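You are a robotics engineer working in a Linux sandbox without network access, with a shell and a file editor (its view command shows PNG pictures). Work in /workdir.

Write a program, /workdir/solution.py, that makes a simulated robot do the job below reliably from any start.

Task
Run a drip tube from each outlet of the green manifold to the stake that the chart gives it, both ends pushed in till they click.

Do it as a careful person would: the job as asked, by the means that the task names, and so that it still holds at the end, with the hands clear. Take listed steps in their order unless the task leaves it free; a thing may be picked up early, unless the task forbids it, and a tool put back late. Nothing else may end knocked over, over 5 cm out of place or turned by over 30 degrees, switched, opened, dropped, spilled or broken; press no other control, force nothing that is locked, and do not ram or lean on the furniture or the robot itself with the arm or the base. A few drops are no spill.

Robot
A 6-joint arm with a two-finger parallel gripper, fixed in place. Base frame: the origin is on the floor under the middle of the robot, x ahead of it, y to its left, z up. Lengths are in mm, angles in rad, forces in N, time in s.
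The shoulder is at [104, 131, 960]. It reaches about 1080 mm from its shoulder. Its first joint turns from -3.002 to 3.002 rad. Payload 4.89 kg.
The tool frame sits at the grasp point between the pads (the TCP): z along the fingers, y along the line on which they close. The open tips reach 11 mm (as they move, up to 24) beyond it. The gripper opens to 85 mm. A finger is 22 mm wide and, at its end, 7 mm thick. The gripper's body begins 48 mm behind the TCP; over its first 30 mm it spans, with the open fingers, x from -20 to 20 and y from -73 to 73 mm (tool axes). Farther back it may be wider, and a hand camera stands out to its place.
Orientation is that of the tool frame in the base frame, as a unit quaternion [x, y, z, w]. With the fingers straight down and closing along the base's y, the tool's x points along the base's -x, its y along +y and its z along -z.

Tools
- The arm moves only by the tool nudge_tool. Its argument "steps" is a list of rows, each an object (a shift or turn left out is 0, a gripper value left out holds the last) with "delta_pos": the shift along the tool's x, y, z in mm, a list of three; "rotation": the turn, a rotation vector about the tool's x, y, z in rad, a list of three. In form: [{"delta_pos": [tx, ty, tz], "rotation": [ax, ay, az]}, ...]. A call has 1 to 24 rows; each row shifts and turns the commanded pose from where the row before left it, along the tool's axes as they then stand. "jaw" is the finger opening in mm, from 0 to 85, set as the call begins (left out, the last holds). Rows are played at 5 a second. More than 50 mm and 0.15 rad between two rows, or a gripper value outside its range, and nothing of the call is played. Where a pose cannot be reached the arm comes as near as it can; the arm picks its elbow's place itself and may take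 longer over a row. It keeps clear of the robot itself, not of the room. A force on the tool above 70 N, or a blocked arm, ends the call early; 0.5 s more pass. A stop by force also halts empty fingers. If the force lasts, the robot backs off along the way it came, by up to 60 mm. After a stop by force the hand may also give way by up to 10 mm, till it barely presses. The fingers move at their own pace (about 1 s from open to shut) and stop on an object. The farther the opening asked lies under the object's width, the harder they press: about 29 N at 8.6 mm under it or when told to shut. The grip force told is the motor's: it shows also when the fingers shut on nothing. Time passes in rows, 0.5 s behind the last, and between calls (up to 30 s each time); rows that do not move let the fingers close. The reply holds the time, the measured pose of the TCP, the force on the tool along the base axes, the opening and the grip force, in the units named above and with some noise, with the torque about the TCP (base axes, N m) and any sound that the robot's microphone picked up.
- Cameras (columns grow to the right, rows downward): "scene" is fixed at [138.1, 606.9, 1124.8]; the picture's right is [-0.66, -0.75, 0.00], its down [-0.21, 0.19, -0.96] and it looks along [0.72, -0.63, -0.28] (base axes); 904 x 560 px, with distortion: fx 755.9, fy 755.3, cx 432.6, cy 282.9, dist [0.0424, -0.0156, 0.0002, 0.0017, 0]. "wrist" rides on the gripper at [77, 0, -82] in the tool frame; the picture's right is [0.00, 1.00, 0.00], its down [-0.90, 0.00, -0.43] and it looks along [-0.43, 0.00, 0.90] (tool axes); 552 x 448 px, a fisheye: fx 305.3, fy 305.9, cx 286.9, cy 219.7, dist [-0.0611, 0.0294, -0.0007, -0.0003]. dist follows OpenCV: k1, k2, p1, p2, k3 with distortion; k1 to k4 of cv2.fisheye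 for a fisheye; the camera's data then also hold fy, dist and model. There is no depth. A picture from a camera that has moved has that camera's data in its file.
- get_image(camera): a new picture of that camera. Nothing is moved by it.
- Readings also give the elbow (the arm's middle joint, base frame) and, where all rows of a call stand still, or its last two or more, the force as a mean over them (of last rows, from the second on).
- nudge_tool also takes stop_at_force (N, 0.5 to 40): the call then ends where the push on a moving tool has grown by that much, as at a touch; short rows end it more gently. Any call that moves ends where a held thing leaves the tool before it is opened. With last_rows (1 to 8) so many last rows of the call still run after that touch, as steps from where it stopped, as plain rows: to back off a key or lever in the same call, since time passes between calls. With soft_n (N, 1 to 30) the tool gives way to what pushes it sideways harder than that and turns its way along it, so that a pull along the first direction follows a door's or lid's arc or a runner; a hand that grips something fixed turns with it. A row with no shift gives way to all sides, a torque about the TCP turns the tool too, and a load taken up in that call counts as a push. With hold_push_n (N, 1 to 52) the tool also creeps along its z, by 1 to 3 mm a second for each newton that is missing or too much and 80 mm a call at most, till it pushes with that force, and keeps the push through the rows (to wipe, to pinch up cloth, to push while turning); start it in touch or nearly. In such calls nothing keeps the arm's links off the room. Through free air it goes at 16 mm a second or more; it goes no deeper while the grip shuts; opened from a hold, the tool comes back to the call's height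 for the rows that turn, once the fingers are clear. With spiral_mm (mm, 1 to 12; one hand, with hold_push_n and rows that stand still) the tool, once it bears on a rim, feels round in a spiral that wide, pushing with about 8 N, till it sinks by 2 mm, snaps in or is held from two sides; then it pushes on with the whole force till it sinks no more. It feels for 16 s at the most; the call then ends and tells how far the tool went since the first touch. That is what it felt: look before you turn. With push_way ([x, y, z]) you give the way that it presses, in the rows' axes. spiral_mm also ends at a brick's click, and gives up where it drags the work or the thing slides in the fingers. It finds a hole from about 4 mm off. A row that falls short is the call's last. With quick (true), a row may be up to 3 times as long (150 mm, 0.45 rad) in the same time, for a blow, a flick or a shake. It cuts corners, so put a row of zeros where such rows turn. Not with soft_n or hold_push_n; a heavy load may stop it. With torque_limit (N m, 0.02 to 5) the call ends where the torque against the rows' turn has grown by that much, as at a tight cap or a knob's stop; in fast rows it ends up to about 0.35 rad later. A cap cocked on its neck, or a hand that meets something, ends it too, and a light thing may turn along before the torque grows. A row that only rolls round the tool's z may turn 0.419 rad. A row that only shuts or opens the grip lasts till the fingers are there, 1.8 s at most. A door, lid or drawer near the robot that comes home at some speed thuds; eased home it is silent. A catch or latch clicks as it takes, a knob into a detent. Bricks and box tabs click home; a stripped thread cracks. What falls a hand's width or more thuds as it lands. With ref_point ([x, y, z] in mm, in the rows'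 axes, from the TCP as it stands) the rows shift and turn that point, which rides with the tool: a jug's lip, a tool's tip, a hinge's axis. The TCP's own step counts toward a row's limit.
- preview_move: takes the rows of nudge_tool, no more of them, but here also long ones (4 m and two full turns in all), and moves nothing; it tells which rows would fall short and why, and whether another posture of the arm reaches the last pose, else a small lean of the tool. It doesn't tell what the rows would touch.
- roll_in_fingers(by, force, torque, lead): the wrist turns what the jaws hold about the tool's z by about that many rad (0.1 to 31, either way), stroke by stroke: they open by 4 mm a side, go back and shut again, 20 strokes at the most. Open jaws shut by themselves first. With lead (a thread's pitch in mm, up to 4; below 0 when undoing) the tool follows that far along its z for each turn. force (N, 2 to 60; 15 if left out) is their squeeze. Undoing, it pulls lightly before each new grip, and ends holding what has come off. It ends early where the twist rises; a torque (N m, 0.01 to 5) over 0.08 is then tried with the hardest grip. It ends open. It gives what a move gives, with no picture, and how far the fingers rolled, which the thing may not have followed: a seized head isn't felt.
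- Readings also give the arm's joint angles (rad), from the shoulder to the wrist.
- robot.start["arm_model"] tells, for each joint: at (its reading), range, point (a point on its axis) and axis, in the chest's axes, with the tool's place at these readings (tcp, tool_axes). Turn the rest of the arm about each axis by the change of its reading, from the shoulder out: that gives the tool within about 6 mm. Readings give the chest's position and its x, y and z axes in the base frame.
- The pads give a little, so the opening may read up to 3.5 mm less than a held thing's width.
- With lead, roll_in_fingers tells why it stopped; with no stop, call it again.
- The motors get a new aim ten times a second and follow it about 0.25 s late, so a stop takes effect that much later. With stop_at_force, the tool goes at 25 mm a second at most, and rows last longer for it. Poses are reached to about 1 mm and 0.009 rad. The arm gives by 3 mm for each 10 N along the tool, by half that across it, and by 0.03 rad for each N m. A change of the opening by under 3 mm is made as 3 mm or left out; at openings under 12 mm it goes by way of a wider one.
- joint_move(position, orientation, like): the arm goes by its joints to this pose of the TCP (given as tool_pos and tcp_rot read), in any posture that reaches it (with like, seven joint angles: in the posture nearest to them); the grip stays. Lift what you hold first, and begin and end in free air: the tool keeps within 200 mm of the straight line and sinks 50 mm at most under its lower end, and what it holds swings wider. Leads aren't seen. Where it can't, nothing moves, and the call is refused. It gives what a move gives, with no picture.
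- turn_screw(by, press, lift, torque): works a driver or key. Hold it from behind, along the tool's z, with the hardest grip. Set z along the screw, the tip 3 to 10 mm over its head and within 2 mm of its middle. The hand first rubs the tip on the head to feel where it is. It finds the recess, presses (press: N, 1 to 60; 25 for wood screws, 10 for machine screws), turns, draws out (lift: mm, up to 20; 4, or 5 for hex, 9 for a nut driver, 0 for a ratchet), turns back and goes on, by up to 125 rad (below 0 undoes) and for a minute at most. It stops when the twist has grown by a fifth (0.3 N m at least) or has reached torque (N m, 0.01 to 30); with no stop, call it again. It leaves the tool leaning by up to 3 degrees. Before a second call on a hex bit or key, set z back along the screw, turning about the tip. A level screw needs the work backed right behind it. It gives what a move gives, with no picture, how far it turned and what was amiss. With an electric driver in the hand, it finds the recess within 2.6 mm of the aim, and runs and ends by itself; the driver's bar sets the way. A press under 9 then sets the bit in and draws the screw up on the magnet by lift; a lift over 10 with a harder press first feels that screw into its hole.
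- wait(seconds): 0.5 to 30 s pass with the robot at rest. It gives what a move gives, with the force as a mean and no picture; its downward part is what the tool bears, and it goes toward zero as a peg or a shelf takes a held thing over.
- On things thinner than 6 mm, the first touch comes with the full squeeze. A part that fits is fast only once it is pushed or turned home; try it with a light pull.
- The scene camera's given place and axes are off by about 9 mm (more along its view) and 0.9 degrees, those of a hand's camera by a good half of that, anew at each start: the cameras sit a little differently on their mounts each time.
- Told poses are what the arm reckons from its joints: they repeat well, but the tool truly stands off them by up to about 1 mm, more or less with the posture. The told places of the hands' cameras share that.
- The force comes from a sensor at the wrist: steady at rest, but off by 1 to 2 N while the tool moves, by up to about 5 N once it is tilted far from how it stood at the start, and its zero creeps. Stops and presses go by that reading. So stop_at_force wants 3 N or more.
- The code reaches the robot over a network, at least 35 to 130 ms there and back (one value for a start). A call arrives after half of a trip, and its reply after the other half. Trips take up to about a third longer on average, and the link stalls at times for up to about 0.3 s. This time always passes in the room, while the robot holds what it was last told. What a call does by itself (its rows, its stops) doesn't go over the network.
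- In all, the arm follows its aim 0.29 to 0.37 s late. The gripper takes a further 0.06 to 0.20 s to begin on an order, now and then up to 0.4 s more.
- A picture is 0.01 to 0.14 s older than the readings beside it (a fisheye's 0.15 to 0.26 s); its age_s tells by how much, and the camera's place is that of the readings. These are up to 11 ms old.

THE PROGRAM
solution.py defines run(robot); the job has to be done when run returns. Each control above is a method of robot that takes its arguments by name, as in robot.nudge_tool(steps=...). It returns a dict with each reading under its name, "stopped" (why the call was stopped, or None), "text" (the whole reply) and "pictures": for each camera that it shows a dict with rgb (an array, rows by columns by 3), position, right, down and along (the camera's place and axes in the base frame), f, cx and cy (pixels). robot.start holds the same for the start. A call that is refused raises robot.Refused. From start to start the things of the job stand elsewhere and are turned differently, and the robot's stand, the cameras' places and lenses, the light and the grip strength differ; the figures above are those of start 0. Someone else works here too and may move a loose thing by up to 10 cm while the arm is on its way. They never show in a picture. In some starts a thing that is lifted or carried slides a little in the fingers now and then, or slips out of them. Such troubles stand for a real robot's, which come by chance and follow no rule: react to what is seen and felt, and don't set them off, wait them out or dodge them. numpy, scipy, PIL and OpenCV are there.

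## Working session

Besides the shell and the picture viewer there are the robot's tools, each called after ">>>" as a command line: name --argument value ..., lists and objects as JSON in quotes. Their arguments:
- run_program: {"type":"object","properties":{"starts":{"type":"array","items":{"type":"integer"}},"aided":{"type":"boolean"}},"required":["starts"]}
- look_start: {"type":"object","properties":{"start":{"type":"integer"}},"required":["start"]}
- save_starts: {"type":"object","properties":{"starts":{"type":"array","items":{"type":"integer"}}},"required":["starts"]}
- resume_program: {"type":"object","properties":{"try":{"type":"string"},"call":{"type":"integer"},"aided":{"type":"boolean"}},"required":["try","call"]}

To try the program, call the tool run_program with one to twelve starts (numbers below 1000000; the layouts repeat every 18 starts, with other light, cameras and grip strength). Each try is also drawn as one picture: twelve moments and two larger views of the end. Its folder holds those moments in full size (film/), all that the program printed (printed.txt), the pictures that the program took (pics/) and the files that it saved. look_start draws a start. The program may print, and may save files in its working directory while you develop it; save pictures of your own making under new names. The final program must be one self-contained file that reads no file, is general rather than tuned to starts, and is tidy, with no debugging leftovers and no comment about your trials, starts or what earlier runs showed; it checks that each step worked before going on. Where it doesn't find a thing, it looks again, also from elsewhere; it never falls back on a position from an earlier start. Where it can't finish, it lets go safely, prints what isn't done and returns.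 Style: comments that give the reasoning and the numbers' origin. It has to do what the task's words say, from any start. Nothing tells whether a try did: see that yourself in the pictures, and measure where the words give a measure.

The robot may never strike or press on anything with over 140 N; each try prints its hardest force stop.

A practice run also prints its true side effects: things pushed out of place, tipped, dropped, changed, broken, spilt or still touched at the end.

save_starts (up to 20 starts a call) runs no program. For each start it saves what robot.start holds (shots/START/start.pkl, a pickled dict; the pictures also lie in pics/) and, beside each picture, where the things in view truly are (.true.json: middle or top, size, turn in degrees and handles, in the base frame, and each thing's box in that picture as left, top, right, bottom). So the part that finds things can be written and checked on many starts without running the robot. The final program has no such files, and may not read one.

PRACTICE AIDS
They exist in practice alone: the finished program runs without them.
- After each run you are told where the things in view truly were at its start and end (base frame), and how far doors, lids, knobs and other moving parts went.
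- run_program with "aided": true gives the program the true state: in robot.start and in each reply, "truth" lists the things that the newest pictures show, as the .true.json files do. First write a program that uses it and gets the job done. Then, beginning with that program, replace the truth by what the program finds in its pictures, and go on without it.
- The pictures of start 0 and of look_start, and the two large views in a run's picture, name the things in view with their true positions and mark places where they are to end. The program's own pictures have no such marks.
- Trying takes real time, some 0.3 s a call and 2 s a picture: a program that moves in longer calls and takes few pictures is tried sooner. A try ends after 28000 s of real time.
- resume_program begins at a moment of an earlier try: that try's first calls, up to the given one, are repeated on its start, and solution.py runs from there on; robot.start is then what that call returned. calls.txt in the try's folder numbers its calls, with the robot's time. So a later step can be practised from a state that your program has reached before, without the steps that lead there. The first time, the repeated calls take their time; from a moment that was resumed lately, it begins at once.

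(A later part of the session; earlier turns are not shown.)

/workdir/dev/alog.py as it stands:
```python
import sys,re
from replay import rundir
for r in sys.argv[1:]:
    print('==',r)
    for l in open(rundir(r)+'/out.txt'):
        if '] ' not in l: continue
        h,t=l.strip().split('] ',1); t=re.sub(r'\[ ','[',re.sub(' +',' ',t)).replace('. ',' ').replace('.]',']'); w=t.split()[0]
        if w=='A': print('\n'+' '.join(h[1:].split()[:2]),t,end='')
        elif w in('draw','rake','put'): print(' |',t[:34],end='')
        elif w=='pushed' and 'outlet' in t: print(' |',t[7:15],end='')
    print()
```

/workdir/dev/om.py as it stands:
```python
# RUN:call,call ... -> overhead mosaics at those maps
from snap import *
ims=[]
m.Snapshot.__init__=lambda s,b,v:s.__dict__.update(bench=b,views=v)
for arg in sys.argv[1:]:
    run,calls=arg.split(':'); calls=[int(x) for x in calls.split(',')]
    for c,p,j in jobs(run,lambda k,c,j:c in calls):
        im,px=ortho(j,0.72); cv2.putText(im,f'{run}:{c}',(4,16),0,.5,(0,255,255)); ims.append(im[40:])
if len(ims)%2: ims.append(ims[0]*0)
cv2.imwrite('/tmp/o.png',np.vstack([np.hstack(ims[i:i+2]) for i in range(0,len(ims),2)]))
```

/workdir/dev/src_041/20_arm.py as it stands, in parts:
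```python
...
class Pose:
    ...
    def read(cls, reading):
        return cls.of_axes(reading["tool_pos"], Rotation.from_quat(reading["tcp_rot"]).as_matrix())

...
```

```bash
cd /workdir/dev; cat src/30_view.py src/40_connector.py; cat build.py
```

```text
# ---------------------------------------------------------------------------- pictures

class View:
    """A picture with its camera. `mount` corrects the told pose: a shift and a rotation
    vector, both in the camera's axes."""

    def __init__(self, picture, mount=np.zeros(6)):
        self.picture = picture
        self.rgb = picture["rgb"]
        u, _, vt = np.linalg.svd(np.array([picture["right"], picture["down"], picture["along"]]).T)
        self.position = picture["position"] + u @ vt @ mount[:3]
        self.axes = u @ vt @ Rotation.from_rotvec(mount[3:]).as_matrix()
        self.focal = np.array([picture["f"], picture.get("fy", picture["f"])])
        self.centre = np.array([picture["cx"], picture["cy"]])
        self.dist = np.array(picture.get("dist", np.zeros(5)), float)
        self.fisheye = picture.get("model") == "fisheye"

    def project(self, points):
        q = (np.asarray(points, float) - self.position) @ self.axes
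        r = np.hypot(q[..., 0], q[..., 1]) + 1e-9
        if self.fisheye:
            t, terms = np.arctan2(r, q[..., 2]), self.dist[:4]
        else:
            t, terms = r / np.maximum(q[..., 2], 1e-3), self.dist[[0, 1, 4]]
        bent = t * np.polyval([*terms[::-1], 1], t * t)
        return q[..., :2] * (bent / r)[..., None] * self.focal + self.centre

    def rays(self, pixels):
        pixels = np.asarray(pixels, float)
        undistort = cv2.fisheye.undistortPoints if self.fisheye else cv2.undistortPoints
        flat = undistort(((pixels - self.centre) / self.focal).reshape(-1, 1, 2), np.eye(3), self.dist)[:, 0]
        rays = np.c_[flat, np.ones(len(flat))] @ self.axes.T
        return (rays / norm(rays)[:, None]).reshape(pixels.shape[:-1] + (3,))

    def on_plane(self, pixels, point, normal=UP):
        rays = self.rays(pixels)
        return self.position + rays * ((point - self.position) @ normal / (rays @ normal))[..., None]

    def sample(self, points, layer=None):
        """Colours, or values of a layer of the picture, at an array of points; 0 outside it."""
        layer = self.rgb if layer is None else layer
        pixels = self.project(points).astype(np.float32)
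        values = cv2.remap(np.asarray(layer, np.float32), pixels.reshape(-1, pixels.shape[-2], 2), None, cv2.INTER_LINEAR)
        return values.reshape(pixels.shape[:-1] + layer.shape[2:])


def triangulate(sightings):
    """The point nearest to the rays of (view, pixel) pairs."""
    across = [np.eye(3) - np.outer(ray, ray) for ray in (view.rays(pixel) for view, pixel in sightings)]
    return np.linalg.solve(sum(across), sum(a @ view.position for a, (view, _) in zip(across, sightings)))


def disc(radius):
    return cv2.getStructuringElement(cv2.MORPH_ELLIPSE, (2 * radius + 1,) * 2)


def is_green(rgb):
    """The manifold's paint, about (40, 85, 55). Leaves have less blue than red."""
    r, g, b = np.moveaxis(np.asarray(rgb, np.float32), -1, 0)
    return (g > 1.35 * r + 3) & (g > 1.08 * b) & (b > 0.85 * r)


def find_outlet_row(view):
    """The outlets from left to right, or None: an evenly spaced, level row of white marks on
    green, with more marks (the numbers) above it. The nominal pitch gives their distance."""
    rgb = cv2.GaussianBlur(view.rgb, (0, 0), 0.7)
    green = is_green(rgb)
    solid = cv2.morphologyEx(green.astype(np.uint8), cv2.MORPH_CLOSE, disc(7))
    labels, count = ndimage.label(cv2.morphologyEx(solid, cv2.MORPH_OPEN, disc(3)))
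    best, row = 0.12, None
    for label in 1 + np.flatnonzero(np.bincount(labels.ravel(), minlength=count + 1)[1:] > 400):
        hull = cv2.convexHull(np.argwhere(labels == label)[:, ::-1].astype(np.int32))
        patch = cv2.fillConvexPoly(np.zeros_like(solid), hull, 1) > 0
        white = patch & (rgb.min(2) > 1.2 * np.median(rgb[patch & green, 1]))
        marks, found = ndimage.label(white, np.ones((3, 3)))
        share = np.bincount(marks.ravel(), minlength=found + 1)[1:] / patch.sum()
        kept = 1 + np.flatnonzero((share > 0.002) & (share < 0.05))
        if not LINES < len(kept) < 30:
            continue
        pixels = np.array(ndimage.center_of_mass(white, marks, kept))[:, ::-1]
        if view.rays(pixels)[:, 2].max() > -0.1:
            continue
        level = view.on_plane(pixels, view.position - UP) - view.position
        for a, b in itertools.permutations(level, 2):
            pitch = norm(b - a) / (LINES - 1)
            gaps = norm(np.linspace(a, b, LINES)[:, None] - level) / pitch
            above = np.cross(b - a, level - a)[:, 2] / norm(b - a) / pitch
            if np.cross(b, a)[2] > 0 and gaps.min(1).max() < best and (above > 0.4).sum() >= 4:
                best = gaps.min(1).max()
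                row = view.position + level[gaps.argmin(1)] * OUTLET_PITCH / pitch
    return row


def find_dark_dots(view):
    """Pixels that may be holes, best first: spots darker than all of a ring round them."""
    light = cv2.GaussianBlur(view.rgb.max(2).astype(np.float32), (0, 0), 0.6)
    radii = np.array([2.5, 3.3, 4.3, 5.6, 7.3, 9.5])
    scores = []
    for radius in radii:
        shifts = radius * np.array([ahead(a)[:2] * [1, 0.85] for a in np.arange(12) * 30 * DEG])
        ring = np.min([cv2.warpAffine(light, np.c_[np.eye(2), s], light.shape[::-1]) for s in shifts], 0)
        scores.append((ring - cv2.GaussianBlur(light, (0, 0), radius / 5)) / (ring + 30))
    score = np.max(scores, 0)
    peaks = np.argwhere((score > 0.3) & (score == cv2.dilate(score, disc(5))))
    return sorted((p[::-1].astype(float) for p in peaks), key=lambda p: -score[int(p[1]), int(p[0])])


def find_hole(view, guess, heading, search=5.0):
    """Pixel of the middle of the 6 mm hole near `guess` on an upright face, or None."""
    cell = 0.25
    x, y = np.meshgrid(*[np.arange(-search - 8, search + 8.1, cell)] * 2)
    face = view.sample(guess + x[..., None] * left(heading) + y[..., None] * UP).max(-1)
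    r = np.hypot(*np.mgrid[-26:27, -26:27]) * cell

    def mean_over(image, where):
        return cv2.filter2D(image, -1, (where / where.sum()).astype(np.float32))

    rim = (r > 4.3) & (r < 6)
    dark, light = mean_over(face, r < 2), mean_over(face, rim)
    uneven = np.sqrt(np.maximum(mean_over(face * face, rim) - light ** 2, 0))
    score = np.where(np.hypot(x, y) <= search, (light - dark - 1.5 * uneven) / (light + 20), 0)
    peak = np.unravel_index(score.argmax(), score.shape)
    if score[peak] < 0.3:
        return None
    darkness = np.clip((0.6 - (face - dark[peak]) / (light[peak] - dark[peak])) / 0.4, 0, 1)
    cx, cy = x[peak], y[peak]
    for _ in range(3):
        weight = darkness * (np.hypot(x - cx, y - cy) < 4.5)
        cx, cy = np.average(x, weights=weight), np.average(y, weights=weight)
    return view.project(guess + cx * left(heading) + cy * UP)


def faces(view, port):
    """Whether a hole is near enough and seen squarely enough (within 60 degrees) to be measured."""
    sight = port.position - view.position
    return norm(sight) < 340 and sight @ ahead(port.heading) > 0.5 * norm(sight)


class Port:
    """An outlet or a stake's socket. A connector goes in along `heading`."""

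    def __init__(self, position, heading):
        self.position, self.heading = position, heading
        self.name, self.tint = "", None
        self.plugged = self.clicked = False

    def point(self, inward, leftward=0.0, upward=0.0):
        return self.position + np.array([inward, leftward, upward]) @ frame(self.heading)


def adjust(pictures, ports, mount):
    """Fit the hand camera's mount and the holes' places to all sightings. Returns the mount."""
    sightings = []
    for picture in pictures:
        view = View(picture, mount)
        pixels = {k: find_hole(view, p.position, p.heading, 7) for k, p in enumerate(ports) if faces(view, p)}
        seen = [k for k, pixel in pixels.items() if pixel is not None]
        if seen:
            sightings.append((picture, seen, np.array([pixels[k] for k in seen])))
    places = np.ravel([port.position for port in ports])

    def errors(x):
        points = x[6:].reshape(-1, 3)
        misses = [(View(pic, x[:6]).project(points[seen]) - pixels).ravel() for pic, seen, pixels in sightings]
        # Priors, weighed against 0.2 px: the mount is good to 3 mm and 6 mrad per axis.
        return np.concatenate(misses + [x[:3] * 0.2 / 3, x[3:6] * 0.2 / 0.006, (x[6:] - places) * 0.2 / 20])

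    fit = least_squares(errors, np.r_[mount, places], loss="soft_l1", f_scale=0.3, x_scale="jac")
    for port, place in zip(ports, fit.x[6:].reshape(-1, 3)):
        port.position = place
    print("adjust", fit.x[:3].round(2), (fit.x[3:6] / DEG).round(2), [len(s[1]) for s in sightings], np.abs(fit.fun).max().round(2), fit.fun.std().round(2))  # DEV
    return fit.x[:6]


def find_stakes(views, middle, heading):
    """Sockets of the stakes: dots that agree in three views and sit in an evenly coloured face."""
    dots = [find_dark_dots(view)[:40] for view in views]
    stakes = []
    for i, j in itertools.combinations(range(len(views)), 2):
        for a, b in itertools.product(dots[i], dots[j]):
            point = triangulate([(views[i], a), (views[j], b)])
            offset = point - middle
            if (norm(views[i].project(point) - a) > 2 or not 20 < offset[2] < 120
                    or abs(offset @ ahead(heading)) > 180 or (abs(offset @ left(heading)) < 120 and offset[2] < 50)
                    or any(norm(point - stake.position) < 20 for stake in stakes)):
                continue
            sightings = [(view, find_hole(view, point, heading, 3)) for view in views]
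            sightings = [(view, pixel) for view, pixel in sightings if pixel is not None]
            if len(sightings) >= 2:
                stake = Port(triangulate(sightings), heading)
                rings = [face_colours(view, stake) for view, _ in sightings]
                even = [ring for ring in rings if norm(ring.std(0)) < 0.15 * norm(ring.mean(0))]
                if len(even) >= 2:
                    stake.tint = tint(np.mean(even, (0, 1)))
                    stakes.append(stake)
    return stakes


def face_colours(view, port):
    """Colours on a ring of 8 mm round a hole: outside its rim, inside a stake's face."""
    angles = np.arange(0, 360, 15)[:, None] * DEG
    return view.sample(port.position + 8 * (np.cos(angles) * left(port.heading) + np.sin(angles) * UP))


def tint(colour):
    """A colour's hue as a vector: about 1 long for any vivid paint, short for white."""
    grey = colour.mean(-1, keepdims=True)
    return (colour - grey) / np.hypot(norm(colour - grey)[..., None], 0.3 * grey + 1)


def find_heads(view, planter):
    """Where a planter's sockets are now, or None: the shift and turn that put a small patch of
    its own colour at each stake's head, whose upper part shows best. Such a patch scores about 0.45."""
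    heads = np.array([stake.point(STAKE_HALF, 0, 4) for stake in planter])
    middle = heads.mean(0)
    points = middle + grid(range(-240, 241), range(-240, 241), 0)
    tints = tint(view.sample(points))
    alike = [np.float32(norm(tints - stake.tint) < 0.25) for stake in planter]
    patches = [cv2.GaussianBlur(layer, (0, 0), 10) - cv2.GaussianBlur(layer, (0, 0), 22) for layer in alike]
    best, places = 0.3, None
    for angle in np.arange(-30, 31) * DEG:
        turn = Rotation.from_rotvec(angle * UP)
        offsets = turn.apply(heads - middle).round().astype(int)
        score = np.mean([np.roll(patch, -offset[:2], (0, 1)) for patch, offset in zip(patches, offsets)], 0)
        if score.max() > best:
            best, moved = score.max(), points.reshape(-1, 3)[score.argmax()]
            places = {stake: moved + turn.apply(stake.position - middle) for stake in planter}
    print("heads", round(best, 2))  # DEV
    return places


def read_chart(view, middle, heading):
    """The swatches' tints for outlets 1 to 6, or None. The chart leans back behind the manifold.
    In each row, from the top, a line leads from the number to a swatch 0.8 rows past its end."""
    slope = np.cos(25 * DEG) * UP + np.sin(25 * DEG) * ahead(heading)
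    sheet = middle + 150 * ahead(heading) + grid(range(320, -80, -1), range(380, -380, -1)) @ [slope, left(heading)]
    rgb = cv2.GaussianBlur(view.sample(sheet), (0, 0), 2, sigmaY=0.7)
    light = rgb.max(2)
    ink = light < 0.8 * cv2.morphologyEx(light, cv2.MORPH_CLOSE, np.ones((11, 1)))
    labels, _ = ndimage.label(ink, np.ones((3, 3)))
    strokes = []
    for label, box in enumerate(ndimage.find_objects(labels), 1):
        y, x = (np.argwhere(labels[box] == label) + [box[0].start, box[1].start]).T
        if np.ptp(x) > 50:
            line = np.polyfit(x, y, 1)
            if np.std(y - np.polyval(line, x)) < 2.2:
                strokes.append([(end, np.polyval(line, end)) for end in (x.min(), x.max())])
    strokes = np.array(sorted(strokes, key=lambda stroke: stroke[1][1]))
    for (_, first), (_, last) in itertools.combinations(strokes, 2):
        pitch = norm(last - first) / (LINES - 1)
        gaps = norm(np.linspace(first, last, LINES)[:, None] - strokes[:, 1])
        if gaps.min(1).max() < 0.25 * pitch:
            starts, ends = strokes[gaps.argmin(1)].swapaxes(0, 1)
            spots = ends + 0.8 * pitch * (ends - starts) / norm(ends - starts)[:, None]
            return np.array([tint(cv2.getRectSubPix(rgb, (7, 7), tuple(spot)).mean((0, 1))) for spot in spots])
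    return None

# ---------------------------------------------------------------------------- connectors

class BenchView(View):
    """A picture of the bench with two layers: `grey`, about 1 on connectors, and `dark`,
    about 1 on tubes. Both are 0 on the wood, whose colour is taken at the given points."""

    def __init__(self, picture, mount, bench_points, clear):
        super().__init__(picture, mount)
        colours = self.sample(bench_points).reshape(-1, 3)
        wood = np.median(colours[colours[:, 0] > 1.1 * colours[:, 2] + 10], 0)
        red, _, blue = np.moveaxis(self.rgb.astype(np.float32), -1, 0)
        # Blue in excess of the wood's share stays 0 in shadows; grey has some 0.4 of the wood's red.
        self.grey = (blue - red * wood[2] / wood[0]) / (0.4 * wood[0])
        self.dark = np.clip((0.6 - self.rgb.max(2) / wood[0]) / 0.3, 0, 1).astype(np.float32)
        self.clear = clear

    def sees(self, points):
        """Whether points are in the picture, beside the hand, and near enough to show a tube."""
        return (self.sample(points, self.clear) > 0.99) & (norm(points - self.position) < 540)

    def shows_open(self, port):
        """Whether a port's hole shows, with no grey connector before it."""
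        grey = self.sample(Connector.seated(port).point(np.arange(-14, -7)), self.grey).mean()
        print("open?", port.name, round(grey, 2))  # DEV
        return grey < 0.4 and find_hole(self, port.position, port.heading, 8) is not None


def beside_hand(view, pose):
    """A layer for all pictures of the hand camera: 0 where the hand hides the room, else 1."""
    rays = view.rays(grid(*map(np.arange, view.rgb.shape[:2]))[..., ::-1]) @ pose.axes
    eye = (view.position - pose.position) @ pose.axes
    hit = eye + rays * (FINGER_HALF - eye[0]) / np.minimum(rays[..., :1], -1e-3)
    span = np.interp(FINGER_END + 3 - hit[..., 2], HAND[:, 0], 1.1 * HAND[:, 3], left=-1)
    in_circle = rays @ (view.axes[:, 2] @ pose.axes) > np.cos(54 * DEG)
    return ((np.abs(hit[..., 1]) > span) & in_circle).astype(np.float32)


class Connector:
    """The middle of a connector's body, and the heading and rise of its barb."""

    radius, behind = BODY_RADIUS, 0.0

    def __init__(self, position, heading, pitch=0.0, match=0.0):
        self.position, self.heading, self.pitch, self.match = np.array(position, float), heading, pitch, match
        self.axis = np.cos(pitch) * ahead(heading) + np.sin(pitch) * UP

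    @classmethod
    def seated(cls, port):
        return cls(port.point(-BODY_HALF), port.heading)

    def laid_on(self, top):
        return Connector([*self.position[:2], top + BODY_RADIUS], self.heading, 0.0, self.match)

    def point(self, along):
        return self.position + np.multiply.outer(along, self.axis)

    def distance(self, points):
        """Roughly how far points are from its surface."""
        along = np.clip((points - self.position) @ self.axis, COLLAR_END, BARB_TIP)
        return norm(points - self.point(along)) - np.where(np.abs(along) < BODY_HALF, BODY_RADIUS, COLLAR_RADIUS)

    def outline(self, eye, rays):
        """How far inside the connector's silhouette each ray passes (below 0: outside)."""
        side = np.cross(rays, self.axis)
        sine, cosine = norm(side), rays @ self.axis
        offset = self.position - eye
        aside = np.abs(side @ offset) / sine
        along = (cosine * (rays @ offset) - offset @ self.axis) / sine ** 2
        parts = []
        for back, front, radius in ((COLLAR_END, 0, COLLAR_RADIUS), (-BODY_HALF, BODY_HALF, BODY_RADIUS),
                                    (0, BARB_TIP, BARB_RADIUS)):
            bulge = np.abs(cosine) * np.sqrt(np.maximum(radius ** 2 - aside ** 2, 0))
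            parts.append(np.minimum(radius - aside, np.minimum(along - back, front - along) * sine + bulge))
        return np.max(parts, 0)


class Stretch(Connector):
    """A bit of tube that the hand may take instead of the connector, which is `behind` mm
    ahead of it; below 0, the stretch is faced the other way."""

    radius = TUBE_RADIUS

    def __init__(self, front, rear, behind):
        super().__init__((front + rear) / 2, heading_of(front - rear), np.arcsin((front - rear)[2] / norm(front - rear)))
        self.behind = behind


def fit_connector(views, guess, lying, up_to=np.inf):
    """Fit the silhouette to the views' grey layers. `lying` holds height and pitch at the
    guess; what lies beyond `up_to` along its axis is left out. The result's `match` is the
    mean correlation."""
    patches = []
    for view in views:
        middle = view.project(guess.position)
        size = 34 * view.focal[0] / norm(guess.position - view.position)
        columns, rows = (np.arange(max(0, int(m - size)), min(limit, int(m + size)))
                         for m, limit in zip(middle, view.grey.shape[::-1]))
        if not view.sees(guess.position[None])[0]:
            continue
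        pixels = np.stack(np.meshgrid(columns, rows), -1)
        rays, along = view.rays(pixels), (view.on_plane(pixels, guess.position) - guess.position) @ guess.axis
        near = (guess.outline(view.position, rays) > -6) & (along < up_to)
        patches.append((view.position, rays[near], view.grey[np.ix_(rows, columns)][near], 34 / size))
    if not patches:
        return Connector(guess.position, guess.heading, guess.pitch)

    def placed(x):
        x = np.r_[x, 0, 0]
        return Connector(guess.position + x[[0, 1, 3]], guess.heading + x[2] / 20, guess.pitch + x[4] / 20)

    def errors(x, blur):
        misses = []
        for eye, rays, grey, pixel in patches:
            model = np.tanh(placed(x).outline(eye, rays) / max(blur, 1.2 * pixel))
            model, grey = model - model.mean(), grey - grey.mean()
            misses.append(model / (norm(model) + 1e-6) - grey / (norm(grey) + 1e-6))
        return misses

    x = np.zeros(3 if lying else 5)
    for blur in (3.0, 0.0):
        x = least_squares(lambda x: np.concatenate(errors(x, blur)), x, method="lm", ftol=1e-4, max_nfev=120).x
    connector = placed(x)
    connector.match = np.mean([1 - miss @ miss / 2 for miss in errors(x, 0.0)])
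    return connector


def spot_connectors(views, points, possible):
    """Connectors that the first view shows over a grid of points (1 mm apart, at the height of
    a lying one's axis). The other views tell at which of the `possible` heights they are."""
    view = views[0]
    # In bluish light, black tubes show in the grey layer too.
    grey = view.sample(points, view.grey * (1 - view.dark))
    blob = (cv2.GaussianBlur(grey, (0, 0), 3.5) - cv2.GaussianBlur(grey, (0, 0), 12)) * view.sees(points)
    found = []
    for peak in np.argwhere((blob > 0.2) & (blob == cv2.dilate(blob, disc(5)))):
        centre = points[tuple(peak)]
        others = sorted((v for v in views[1:] if v.sees(centre[None])[0]), key=lambda v: norm(v.position - centre))[:2]
        if not others:
            continue
        heights = np.arange(-170, 110, 2.0)
        ray = centre + np.outer(heights, view.position - centre) / (view.position - centre)[2]
        agreement = np.min([ndimage.uniform_filter1d(v.sample(ray, v.grey), 7) for v in others], 0)
        centre = ray[np.argmax(np.minimum(agreement, 0.7) * possible(ray) - np.abs(heights) / 600)]
        spokes = centre + np.array([np.outer(np.arange(-18, 19), ahead(h * DEG)) for h in range(0, 180, 10)])
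        heading = 10 * DEG * np.minimum(view.sample(spokes, view.grey), 0.6).sum(1).argmax()
        fits = [fit_connector([view], Connector(centre, h), True) for h in (heading, heading + np.pi)]
        # The barb is thinner than the collar, and the tube leaves from the collar.
        best = max(fits, key=lambda c: c.match + 0.08 * view.sample(c.point(COLLAR_END - np.arange(2, 10)), view.dark).mean())
        if best.match > 0.55:
            found.append(fit_connector([view] + others, best, False))
    return found


import sys,glob,re
def source(extra=None,final=False):
    s=''.join(open(f).read() for f in sorted(glob.glob('/workdir/dev/src/*.py')))
    if final: return ''.join(l for l in s.splitlines(True) if not l.rstrip().endswith('# DEV')).rstrip()+'\n'
    if extra: s+=open(f'/workdir/dev/{extra}').read()
    return s+open('/workdir/dev/rec.py').read()
if __name__=='__main__':
    a=sys.argv[1] if len(sys.argv)>1 else None
    s=source(final=True) if a=='final' else source(a)
    compile(s,'solution.py','exec'); open('/workdir/solution.py','w').write(s)
```

```bash
cd /workdir; ls; ls -d */ | head; cat dev/slog.py; cat dev/brief.py; cat dev/rec.py
```

```text
dev
pics
runs
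shots
solution.py
start0
dev/
pics/
runs/
shots/
start0/
import re,sys,glob
for d in sorted(x for a in sys.argv[1:] for x in glob.glob(f'/workdir/runs/{a}*')):
    L=open(d+'/out.txt').read().split('\n')
    for i,l in enumerate(L):
        if ('pushed ' in l and 'snap' not in l) or ' failed ' in l:
            lg=eval(l.split('failed ')[1] if ' failed ' in l else L[i-1].split('log ')[1].split('#')[0])
            t=[x for x in L[:i] if '] take' in x][-1]
            print(d[-11:],l.split(']')[0],re.sub(' +',' ',l.split('pushed')[-1])[:40] if 'pushed' in l else 'FAILED',re.sub(' +',' ',t.split('take')[1]),L[i-1].split('#')[-1][-8:])
            print('    ',' '.join(f"{'t' if e[1] else ''}{e[2]}:{e[5]}" for e in lg if e[2]>-0.5 or e[5]>1.5)[:520])
import sys,re
from replay import rundir
import glob
for r in [x for a in sys.argv[1:] for x in ([a] if '_' in a else [a+'_'+d.split('start')[1] for d in sorted(glob.glob(f'/workdir/runs/{int(a):03d}_*'))])]:
    print('==',r); out=[]; last={}
    for l in open(rundir(r)+'/out.txt'):
        if '] ' not in l: print(l,end=''); continue
        h,t=l.strip().split('] ',1); h=' '.join(h[1:].split()[:2]); w=t.split()[0]; t=re.sub(' +',' ',t); last[w]=t
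        if w=='pushed': out.append(('o' if 'outlet' in t else 's')+re.search(r'\d',t)[0]+('' if 'snap' in t else '?'))
        elif w=='squeeze': out.append('Q'+re.search(r'\d',t)[0])
        elif w in('draw','rake'): out.append('<'+t[:22].replace('[','').replace('.','')+'>')
        elif w=='squeezed': out[-1]+='!' if 'snap' in t else '.'
        elif 'into the open first' in t: pass
        elif w in('Setback','Stopped:','Not','All','The','XX'):
            k=last.get('A') or last.get('B') or ''
            print(' '.join(out),'|',h,t.replace('Setback on the line from outlet','SB')[:70],'|',k[:50],'|',last.get('take','')[5:60]); out=[]
        elif w=='map': last={}
        elif w=='PLANTER': out.append('P')

# ---- development wrapper
robot_job = []
_run = run
def run(robot):
    import pickle, builtins, traceback
    if getattr(robot, '__dict__', {}).get('replay'): return _run(robot)
    log = []; out = open('out.txt', 'w'); now=[0,0]
    def strip(r): return {k: (v if k != 'pictures' else {c: {a: b for a, b in p.items() if a != 'rgb'} for c, p in v.items()}) for k, v in r.items()}
    class R:
        start = robot.start; Refused = robot.Refused
        def __getattr__(s, name):
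            def f(**k):
                r = getattr(robot, name)(**k); log.append((name, k, strip(r)))
                now[0]=r.get('time',now[0]); now[1]+=name=='get_image' and k['camera']=='wrist'
                return r
            return f
    def p(*a, **k): builtins.print(f'[c{len(log)} p{now[1]} {now[0]:.0f}s]', *a, file=out, flush=True)
    globals()['print'] = p
    np.set_printoptions(precision=2, suppress=True, linewidth=200, legacy='1.25')
    try: _run(R())
    except Exception: out.write(traceback.format_exc()); builtins.print('EXCEPTION')
    finally:
        pickle.dump((strip(robot.start), log), open('log.pkl', 'wb')); out.close()
```

```bash
cd /workdir/dev; python3 slog.py 041 | cut -c1-900 | head -60
```

```text
041_start24 [c415 p88 1083s  the stake of line 6 15.2 slid -1.25 [14  True 12.9 [-0.2 -0. 0.7] tilt 12 roll 0 collar -20.0  -20 12
     0.2:-0.0 0.2:0.0 1.2:-0.2 2.1:-0.2 3.2:-0.1 3.2:-0.5 3.9:0.4 4.7:1.6 t5.4:1.3 t6.8:-0.5 t7.1:1.1 t7.8:1.2 t8.5:0.8 t9.1:2.0 t10.0:1.5 t10.5:0.9 t11.3:4.0 t11.6:1.9 t12.1:2.8 t13.1:1.7 t13.5:4.2 t14.4:2.2 t15.2:1.7
041_start24 [c553 p111 1428s  the stake of line 4 10.3 slid -0.25 [ 9  True 12.9 [0.3 0. 0.95] tilt 4 roll 0 collar -19.25  -20 20
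     -0.1:-0.1 0.1:-0.6 0.5:2.2 0.6:3.1 -0.0:2.2 -0.0:4.2 0.6:-0.2 0.6:-0.1 1.4:1.7 1.9:2.4 3.1:1.5 3.8:3.1 t5.3:0.4 t5.4:0.1 t5.7:3.2 t6.0:3.5 t6.5:4.8 t6.5:4.2 t6.9:4.4 t7.3:4.5 t8.3:4.8 t9.2:4.2 t9.8:4.7 t10.3:4.2
041_start24 [c758 p147 1930s FAILED  True 12.9 [0.49 0. 0.78] tilt 4 roll 0 collar -18.25 7  0.  ]
     -0.2:0.9 -0.2:1.0 0.4:1.7 0.6:2.7 -0.6:3.5 -0.3:0.2 0.5:1.3 0.9:2.8 0.0:0.5 0.0:0.5 1.0:3.3 -0.3:2.4 -0.3:3.7 -1.0:3.5 -0.8:4.3
041_start49 [c524 p104 1372s  the stake of line 6 13.3 slid -0.25 [11  True 12.9 [-0.28 -0. 1.37] tilt 4 roll 0 collar -18.25  -20 20
     0.6:0.4 0.7:0.4 2.2:0.6 2.6:1.5 2.9:2.4 3.6:2.9 t4.6:3.1 t4.9:4.5 t4.9:3.1 t6.2:1.1 t6.7:-0.1 t7.3:1.3 t8.5:-2.5 t8.5:0.1 t8.7:3.9 t8.8:5.1 t8.9:4.5 t9.1:4.0 t9.3:4.6 t9.6:7.7 t9.6:6.5 t10.1:7.5 t10.4:8.5 t10.9:9.3 t11.5:9.2 t13.3:6.4
041_start49 [c1091 p209 2773s  the stake of line 2 12.3 slid 0.25 [11.  False 12.9 [1.44 0. 0.25] tilt 4 roll 0 collar -19.0  -20 20
     0.2:1.0 1.1:-0.0 1.6:0.2 1.6:0.1 2.7:3.5 t2.9:1.0 t3.3:1.1 t3.9:0.9 t4.6:4.1 t4.6:4.3 t4.4:4.5 t5.8:1.0 t5.9:1.4 t7.0:0.4 t7.3:3.6 t7.4:4.0 t7.8:0.5 t8.2:3.8 t8.2:3.5 t8.5:2.5 t8.9:6.0 t8.9:5.6 t9.1:5.5 t9.5:5.5 t10.4:5.9 t10.8:7.7 t12.3:5.7
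041_start53 [c485 p96 1303s  the stake of line 6 8.9 slid 0.0 [ 8.78  False 12.9 [ 0.68 -0. -0.18] tilt 4 roll 0 collar -20.0  -20 20
     0.4:-0.5 0.4:-0.5 1.6:-0.3 1.8:2.7 t2.8:0.1 t3.3:0.7 t3.5:3.6 t3.7:3.8 t4.4:5.0 t4.6:4.5 t4.9:4.8 t5.2:5.2 t6.3:5.1 t7.1:5.7 t7.4:5.6 t7.7:6.2 t8.0:9.2 t8.4:9.3 t8.7:11.7 t8.9:8.9
041_start53 [c914 p187 2381s  the stake of line 1 10.4 slid -0.5 [10.  True 12.9 [0.6 0. 0.6] tilt 4 roll 0 collar -19.25  -20 20
     -0.3:-0.1 -0.4:-0.1 0.6:0.0 1.5:0.9 1.5:1.4 2.2:1.6 2.6:2.5 t3.6:3.3 t3.6:0.9 t5.1:-0.9 t5.3:0.2 t5.7:-0.0 t6.5:3.8 t6.5:4.1 t6.6:3.7 t7.0:4.2 t7.3:4.0 t7.8:4.0 t8.2:6.9 t8.5:6.9 t10.4:3.0
041_start53 [c1046 p212 2716s  the stake of line 2 9.2 slid 0.0 [ 8.14  True 12.9 [-0.67 0. 0.77] tilt 4 roll 0 collar -18.75  -20 20
     -0.2:0.6 0.7:0.5 1.1:0.7 1.4:2.7 t2.3:4.4 t2.4:4.1 t2.5:4.6 t2.7:5.0 t2.8:5.2 t3.3:8.2 t3.4:4.7 t3.9:7.7 t3.9:8.0 t5.4:3.6 t5.9:3.5 t6.5:7.5 t6.7:7.7 t7.1:7.7 t7.6:8.8 t8.3:7.9 t8.8:9.1 t9.2:8.9
```

```bash
cd /workdir/runs/041_start24; grep -n "c75[0-9] \|c74[0-9] \|c73[0-9] \|c72[0-9] " out.txt | cut -c1-2600; ls; ls pics | head -3; cat ../../dev/mm.py
```

```text
147:[c758 p147 1930s]   failed [(-2.0, 0, -1.3, 0.2, 0.2, 0.6, 0.4, 0.2), (-1.2, 0, -0.2, -0.1, 0.2, 0.9, 0.0, 0.2), (-0.4, 0, -0.2, -0.1, 0.2, 1.0, -0.0, 0.2), (0.4, 0, 0.4, -0.0, -0.0, 1.7, -0.9, 0.4), (1.2, 0, 0.6, 0.1, 0.1, 2.7, -1.1, 1.9), (-2.8, 0, -2.3, -0.0, -0.1, -0.1, 0.1, 0.6), (-2.0, 0, -1.6, -0.5, 1.9, 0.2, 0.1, 0.3), (-1.2, 0, -1.6, -0.5, 1.9, 0.2, 0.1, 0.4), (-0.4, 0, -0.5, 0.1, 1.6, 1.4, 0.4, 0.9), (0.4, 0, -0.6, 0.2, 1.6, 3.5, -0.4, 2.0), (-3.6, 0, -3.5, -0.0, 1.9, 0.3, 0.1, 0.4), (-2.0, 0, -1.4, 0.4, -1.3, 0.2, 0.6, 0.1), (-1.2, 0, -1.4, 0.4, -1.3, 0.2, 0.6, 0.1), (-0.4, 0, -0.3, 0.2, -1.4, 0.2, -0.0, 0.1), (0.4, 0, 0.5, -0.0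, -0.8, 1.3, -0.6, -1.3), (1.2, 0, 0.9, 0.0, -0.8, 2.8, -1.5, -2.6), (-2.8, 0, -2.3, 0.1, -0.8, -0.1, 0.5, 0.3), (-2.0, 0, -1.6, 1.8, 0.1, 0.0, 0.4, 0.7), (-1.2, 0, -1.6, 1.8, 0.1, 0.1, 0.5, 0.7), (-0.4, 0, -0.6, 1.6, 0.1, 0.1, 0.0, 0.6), (0.4, 0, 0.0, 0.2, -0.5, 0.5, 3.6, 2.7), (1.2, 0, 0.0, 0.1, -0.4, 0.5, 3.9, 3.0), (2.0, 0, 1.0, 0.0, -0.6, 3.3, 4.2, 2.2), (-2.0, 0, -1.9, 1.2, 0.4, -0.1, 0.6, 0.5), (-2.0, 0, -1.7, -1.9, 0.6, 0.0, 0.6, 0.2), (-1.2, 0, -1.7, -1.9, 0.6, 0.1, 0.6, 0.2), (-0.4, 0, -0.8, -1.4, 0.4, 0.1, 0.0, 0.4), (0.4, 0, -0.3, -1.6, 0.2, 2.4, -0.5, 0.7), (1.2, 0, -0.3, -1.2, 0.2, 3.7, -1.0, 0.4), (-2.8, 0, -2.0, -0.8, 0.2, -0.1, -0.1, 0.2), (-2.0, 0, -1.9, 0.1, 4.3, 0.1, 0.3, 0.6), (-1.2, 0, -1.0, -0.1, 4.1, 0.9, -0.2, 1.1), (-0.4, 0, -1.0, -0.2, 4.1, 3.5, -1.1, 0.4), (-4.4, 0, -4.0, -0.4, 3.3, -0.2, 0.1, 0.2), (-2.0, 0, -1.8, 0.3, -3.2, 0.4, -0.1, -0.5), (-1.2, 0, -0.7, -0.2, -3.0, 0.5, -0.3, -0.5), (-0.4, 0, -0.7, -0.2, -3.0, 0.5, -0.2, -0.4), (0.4, 0, -0.8, -0.2, -3.0, 4.3, 1.0, -0.8), (-3.6, 0, -4.0, -0.0, -3.3, -0.1, -0.5, 0.1)]
calls.txt
film
film.png
log.pkl
out.txt
pics
printed.txt
solution.py
000_scene.json
000_scene.png
000_wrist.json
import sys; sys.path.insert(0,'/workdir/dev')
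from replay import *
T=[]
for a in sys.argv[3:]:
    run,ps=a.split(':')
    for p in ps.split(','):
        cam='scene' if p[0]=='s' else 'wrist'; im=cv2.imread(picfiles(rundir(run),cam)[int(p.lstrip('s'))]); s=float(sys.argv[2])
        im=cv2.resize(im,(int(552*s),int(448*s)),interpolation=cv2.INTER_AREA); cv2.putText(im,f'{run}:{p}',(4,16),0,.5,(0,255,255)); T.append(im)
n=int(sys.argv[1])
while len(T)%n: T.append(T[0]*0)
cv2.imwrite('/tmp/o.png',np.vstack([np.hstack(T[i:i+n]) for i in range(0,len(T),n)]))
```

```bash
cd /workdir/dev; python3 brief.py 41 | cut -c1-330; python3 alog.py 41_49 | cut -c1-200 | head -70
```

```text
== 41_20
o3 s3 o5 s5 o6 s6 o4 s4 o1 s1 o2 s2 | c770 p148 All lines are run, and every end has clicked. |  | 
== 41_24
<draw 26 99 -36 220 > o3 s3 o5 s5 o6 s6? P o4 P s4? P P o1 P P s1 P P | c760 p147 SB 2: the connector did not go in. | A [-259. 217. 6.] [-243. -204. 6.] 51 0 wait 1 [1] | True 12.9 [0.49 0. 0.78] tilt 4 roll 0 collar -18.25
P P o2 P P s2 P P Q6! Q4! | c959 p192 All lines are run, and every end has clicked. |  | 
== 41_44
 | c57 p25 SB 3: the connector sits badly in the fingers. | A [-77. 170. 6.] [ -82. -283. 6.] 83 0 wait 3 [3,  | True 12.9 [-0.62 -0. 3.78] tilt 4 roll 0 collar -17.5
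o3 s3 o5 s5 | c328 p75 SB 6: the connector sits badly in the fingers. | A [-47. 120. 6.] [-110. -334. 6.] 97 16 wait 1 [1, | True 12.9 [0.51 0. 3.95] tilt 14 roll -5 collar -18.5
o6 s6 o4 s4 <draw 0 0 -27 249 6> o1 s1 o2 s2 | c874 p172 All lines are run, and every end has clicked. |  | 
== 41_46
<rake 10 -30 132 2]> o3 s3 o5 s5 o6 s6 <draw 16 43 -68 161 > o4 s4 o1 s1 <draw 31 123 -71 206> | c795 p163 SB 2: the connector sits badly in the fingers. | A [-89. 353. 6.] [-195. -85. 6.] 44 0 wait 0 [0] | True 12.8 [-1.13 -0. 3.54] tilt 4 roll -10 collar -19.5
o2 s2 | c929 p189 All lines are run, and every end has clicked. |  | 
== 41_49
<draw 0 0 -25 94 6]> o3 s3 <draw 0 0 -63 228 6> o5 s5 o6 s6? P <draw 217 163 -110 38> | c550 p113 SB 4: the fingers did not get hold of one thing alone. | A [-97. 200. 6.] [-117. -257. 6.] 376 108 wait 0 [ | True 0.0 [0.79 0. 4.76] tilt 4 roll 0 collar -16.5
P <draw 221 147 -110 54> | c576 p122 SB 4: the fingers did not get hold of one thing alone. | A [-96. 199. 6.] [-117. -256. 6.] 390 120 wait 0 [ | True 0.0 [0.77 0. 5.08] tilt 4 roll 0 collar -16.0
P <draw 240 0 -96 200 > P o4 P s4 P <draw 0 0 -114 304 6> P o1 P s1 P o2 P s2? P P Q6! Q2! | c1155 p229 All lines are run, and every end has clicked. |  | 
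== 41_50
o3 s3 o5 s5 o6 s6 o4 s4 <draw 0 0 -52 258 6> o1 s1 o2 s2 | c797 p156 All lines are run, and every end has clicked. |  | 
== 41_53
o3 s3 o5 s5 o6 s6? P o4 P s4 P <draw 53 179 -82 39 > P <draw 37 147 -108 71> P <draw 175 179 -139 64> P <draw 245 179 -159 62> | c731 p155 SB 1: the tube is caught. | A [-110. 232. 6.] [-106. -209. 6.] 406 184 wait 0  | True 4.4 [0.19 0. 3.59] tilt 4 roll 0 collar None
P P o1 P s1? P P o2 P P s2? P P Q6..! Q1! Q2.! | c1138 p239 All lines are run, and every end has clicked. |  | 
== 41_65
o3 s3 o5 s5 o6 s6 <draw 35 139 -78 46 > o4 s4 <draw 11 35 -79 203 > o1 s1 o2 s2 | c844 p172 All lines are run, and every end has clicked. |  | 
== 41_49

c45 p22 A [-26 94 6] [-59 -363 6] 228 0 wait 3 [3, 3, 3, 4, 4, 6] | draw 0 0 [-25 94 6] | put down [-170 160 6.5]
c72 p30 A [-179 160 6] [-34 -272 6] -83 12 wait 3 [3, 3, 3, 4, 4, 6] | outlet 3
c197 p51 A [-64 229 6] [-84 -227 6] 206 0 wait 2 [2, 2, 3, 3, 5] | draw 0 0 [-63 228 6] | put down [-170 240 6.5]
c224 p59 A [-171 241 6] [-76 -206 6] -108 0 wait 3 [2, 3, 3, 3, 5] | outlet 5
c365 p80 A [-139 305 6] [-265 -116 6] 214 96 wait 2 [1, 2, 2, 4] | put down [-230 -200 6.5]
c400 p88 A [-165 137 6] [-177 -320 6] 82 20 wait 1 [1, 1, 2, 2] | outlet 6
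c539 p110 A [-97 200 6] [-117 -257 6] 376 108 wait 0 [0, 1, 1] | draw 217 163 [-110 38 6]
c565 p119 A [-96 199 6] [-117 -256 6] 390 120 wait 0 [0, 1, 1] | draw 221 147 [-110 54 6]
c591 p128 A [-96 200 6] [-117 -257 6] 384 112 wait 0 [0, 1, 1] | draw 240 0 [-96 200 6] | put down [-150 200 6.5]
c620 p137 A [-151 201 6] [-121 -253 6] -185 0 wait 0 [0, 1, 1] | outlet 4
c787 p160 A [-115 305 6] [-158 -150 6] 11 0 wait 0 [0, 0] | draw 0 0 [-114 304 6] | put down [-150 320 6.5]
c816 p169 A [-181 255 6] [-229 -199 6] 18 0 wait 0 [0, 1] | outlet 1
c966 p192 A [-151 320 6] [-146 -138 6] 15 0 wait 0 [0] | outlet 2
```

```bash
cd /workdir/dev; python3 om.py 41_49:400,539,620,787; echo done
```

```text
done
```

View /tmp/o.png

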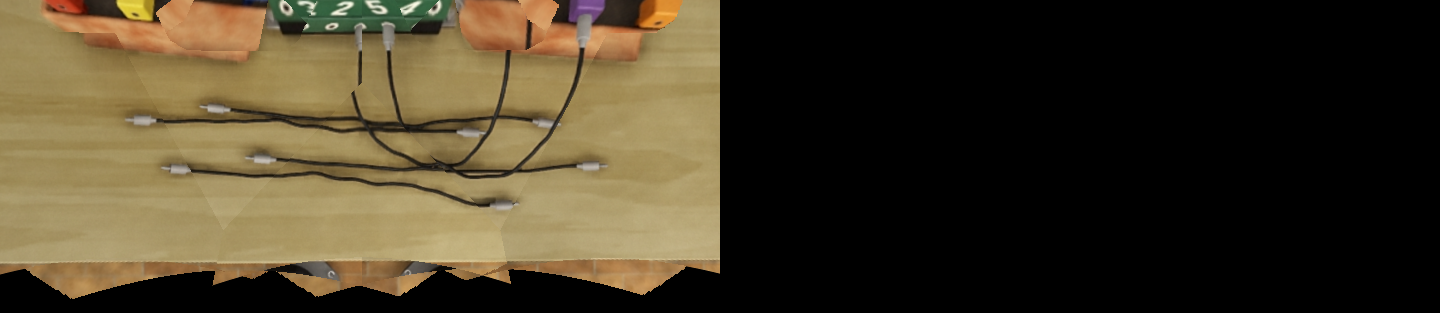

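```bash
cd /workdir/dev; python3 alog.py 41_53 | cut -c1-200; python3 om.py 41_53:498,627,657,687,717,747; echo done
```

```text
== 41_53

c45 p22 A [-5 194 6] [-85 -244 6] 151 None wait 0 [0, 3, 3, 4, 4, 5] | put down [-210 -80 6.5]
c80 p30 A [-179 375 6] [-210 -80 6] -32 0 wait 6 [3, 4, 4, 5, 6, 6] | outlet 3
c211 p51 A [-165 251 6] [-185 -206 6] 91 0 wait 3 [2, 3, 3, 4, 5] | outlet 5
c342 p72 A [1 -114 6] [-216 -126 6] 150 None wait 0 [0, 1, 2, 3] | put down [-230 -200 6.5]
c376 p80 A [-175 248 6] [-229 -199 6] -132 0 wait 2 [1, 2, 2, 3] | outlet 6
c500 p102 A [-168 134 6] [-180 -308 6] 17 0 wait 0 [0, 1, 2] | outlet 4
c629 p125 A [-81 215 6] [-134 -239 6] 213 164 wait 0 [0, 1] | draw 53 179 [-82 39 6] | put down [-130 61 6.5]
c659 p134 A [-102 217 6] [-134 -240 6] -3 56 wait 0 [0, 1] | draw 37 147 [-108 71 6] | put down [-150 93 6.5]
c689 p143 A [-128 242 6] [-131 -211 6] 155 228 wait 0 [0, 1] | draw 175 179 [-139 64 6] | put down [-170 61 6.5]
c719 p152 A [-110 232 6] [-106 -209 6] 406 184 wait 0 [0, 1] | draw 245 179 [-159 62 6] | put down [-159.15 61.71 6.5 ]
c749 p161 A [-125 -117 6] [-84 323 6] 163 448 wait 0 [0, 0, 0, 1] | put down [-230 -40 6.5]
c786 p170 A [-147 216 6] [-98 -208 6] 15 0 wait 0 [0, 0, 2, 2] | outlet 1
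c931 p194 A [-199 404 6] [-230 -41 6] 45 0 wait 1 [1] | outlet 2
done
```

View /tmp/o.png

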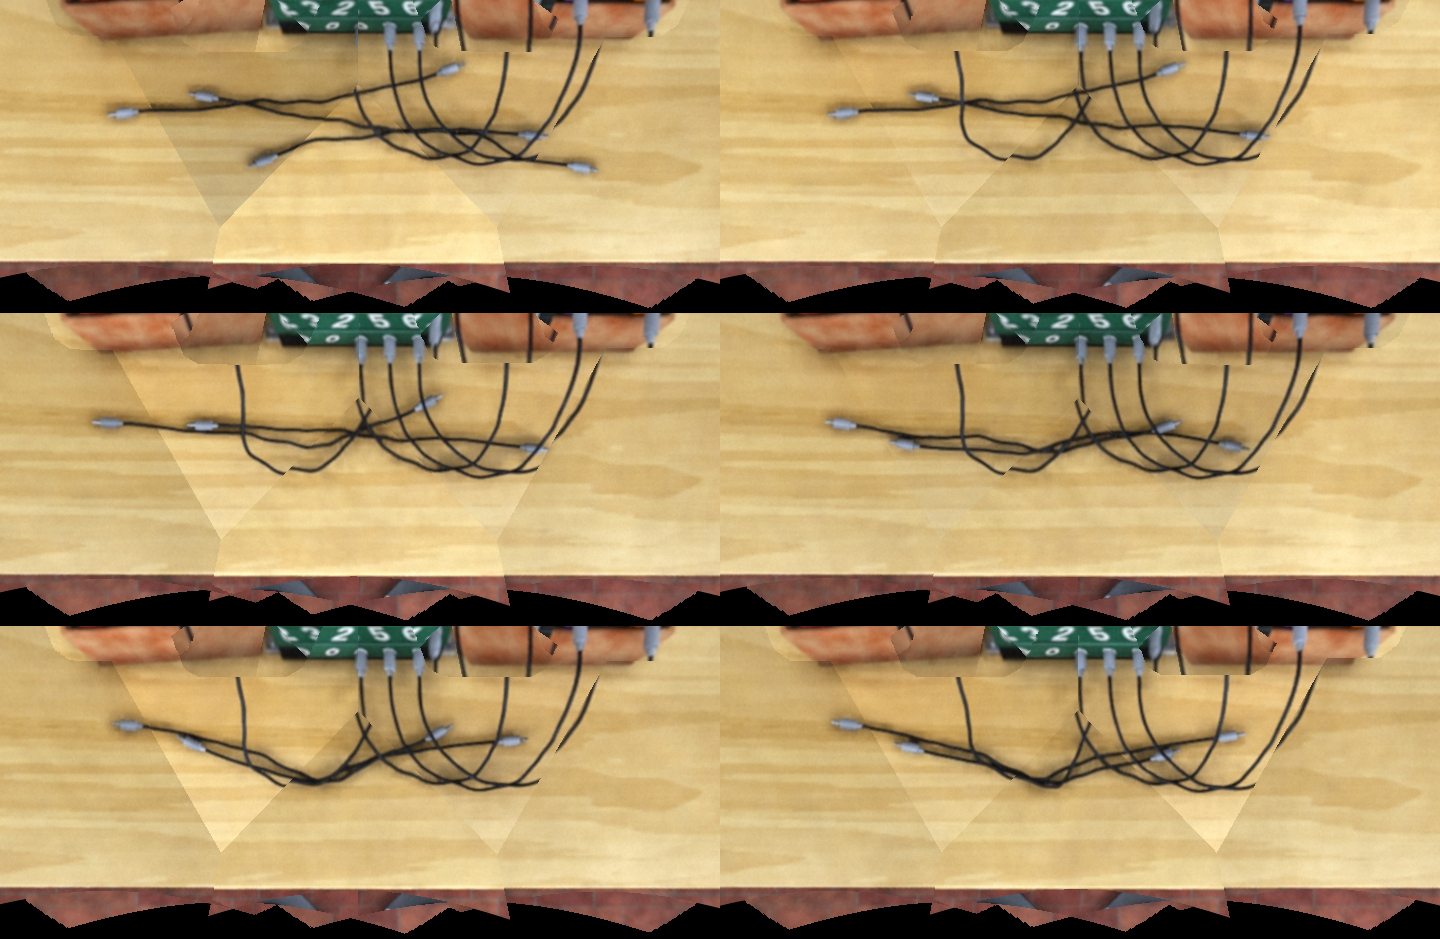

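```bash
cd /workdir/dev; cat > t_draws.py <<'E'
import glob,re
rows=[]
for d in sorted(glob.glob('/workdir/runs/0[234]*')):
    try: L=open(d+'/out.txt').read().split('\n')
    except: continue
    for i,l in enumerate(L):
        m=re.search(r'\] draw (\d+) (-?\d+) ',l)
        if m:
            t=[x for x in L[i+1:i+3] if '] take' in x]
            nxt=[x.split('] ',1)[1][:70] for x in L[i+1:i+5] if 'Setback' in x]
            rows.append((abs(int(m[2]))>0,int(m[1]),int(m[2]),d[-11:],re.sub(' +',' ',t[0].split('take')[1])[:44] if t else None,nxt[0].split(':')[1] if nxt else ''))
for r in sorted(rows):
    if r[1]-0.25*abs(r[2])>50: print(*r[1:])
E
python3 t_draws.py
```

```text
64 0 034_start13  True 12.4 [-0.09 -0. 5.27] tilt 4 roll -20   the connector has to be moved into 
72 0 038_start47  True 12.7 [0.74 0. 3.93] tilt 4 roll 0 coll 
176 0 034_start30  False 0.0 [-0.44 -0. 0.64] tilt 24 roll 0 c  the fingers did not get hold of one
240 0 041_start49  True 12.3 [0.3 0. 5.51] tilt 4 roll 0 colla  the connector has to be moved into 
65 35 /040_start2  True 3.7 [ 0.16 -0. 2.28] tilt 4 roll 5 col 
79 59 034_start30  True 2.9 [0.54 0. 1.2 ] tilt 4 roll 0 colla  the connector has to be moved into 
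99 171 034_start21  True 3.6 [ 0.49 -0. 2.74] tilt 4 roll 0 col  the connector has to be moved into 
127 59 039_start50  True 6.5 [-0.97 0. 0.91] tilt 4 roll 0 coll  the fingers did not get hold of one
175 179 041_start53  True 4.4 [-0.41 0. 0.14] tilt 4 roll 0 coll  the connector has to be moved into 
179 75 034_start21  False 2.8 [ 0.52 0. -0.08] tilt 4 roll 0 co  the connector has to be moved into 
217 163 041_start49  True 0.0 [0.79 0. 4.76] tilt 4 roll 0 colla  the fingers did not get hold of one
221 147 041_start49  True 0.0 [0.77 0. 5.08] tilt 4 roll 0 colla  the fingers did not get hold of one
223 91 034_start30  True 4.0 [-0.44 -0. 6.58] tilt 4 roll 0 col  the connector has to be moved into 
245 179 041_start53  True 4.4 [0.19 0. 3.59] tilt 4 roll 0 colla  the tube is caught.
```

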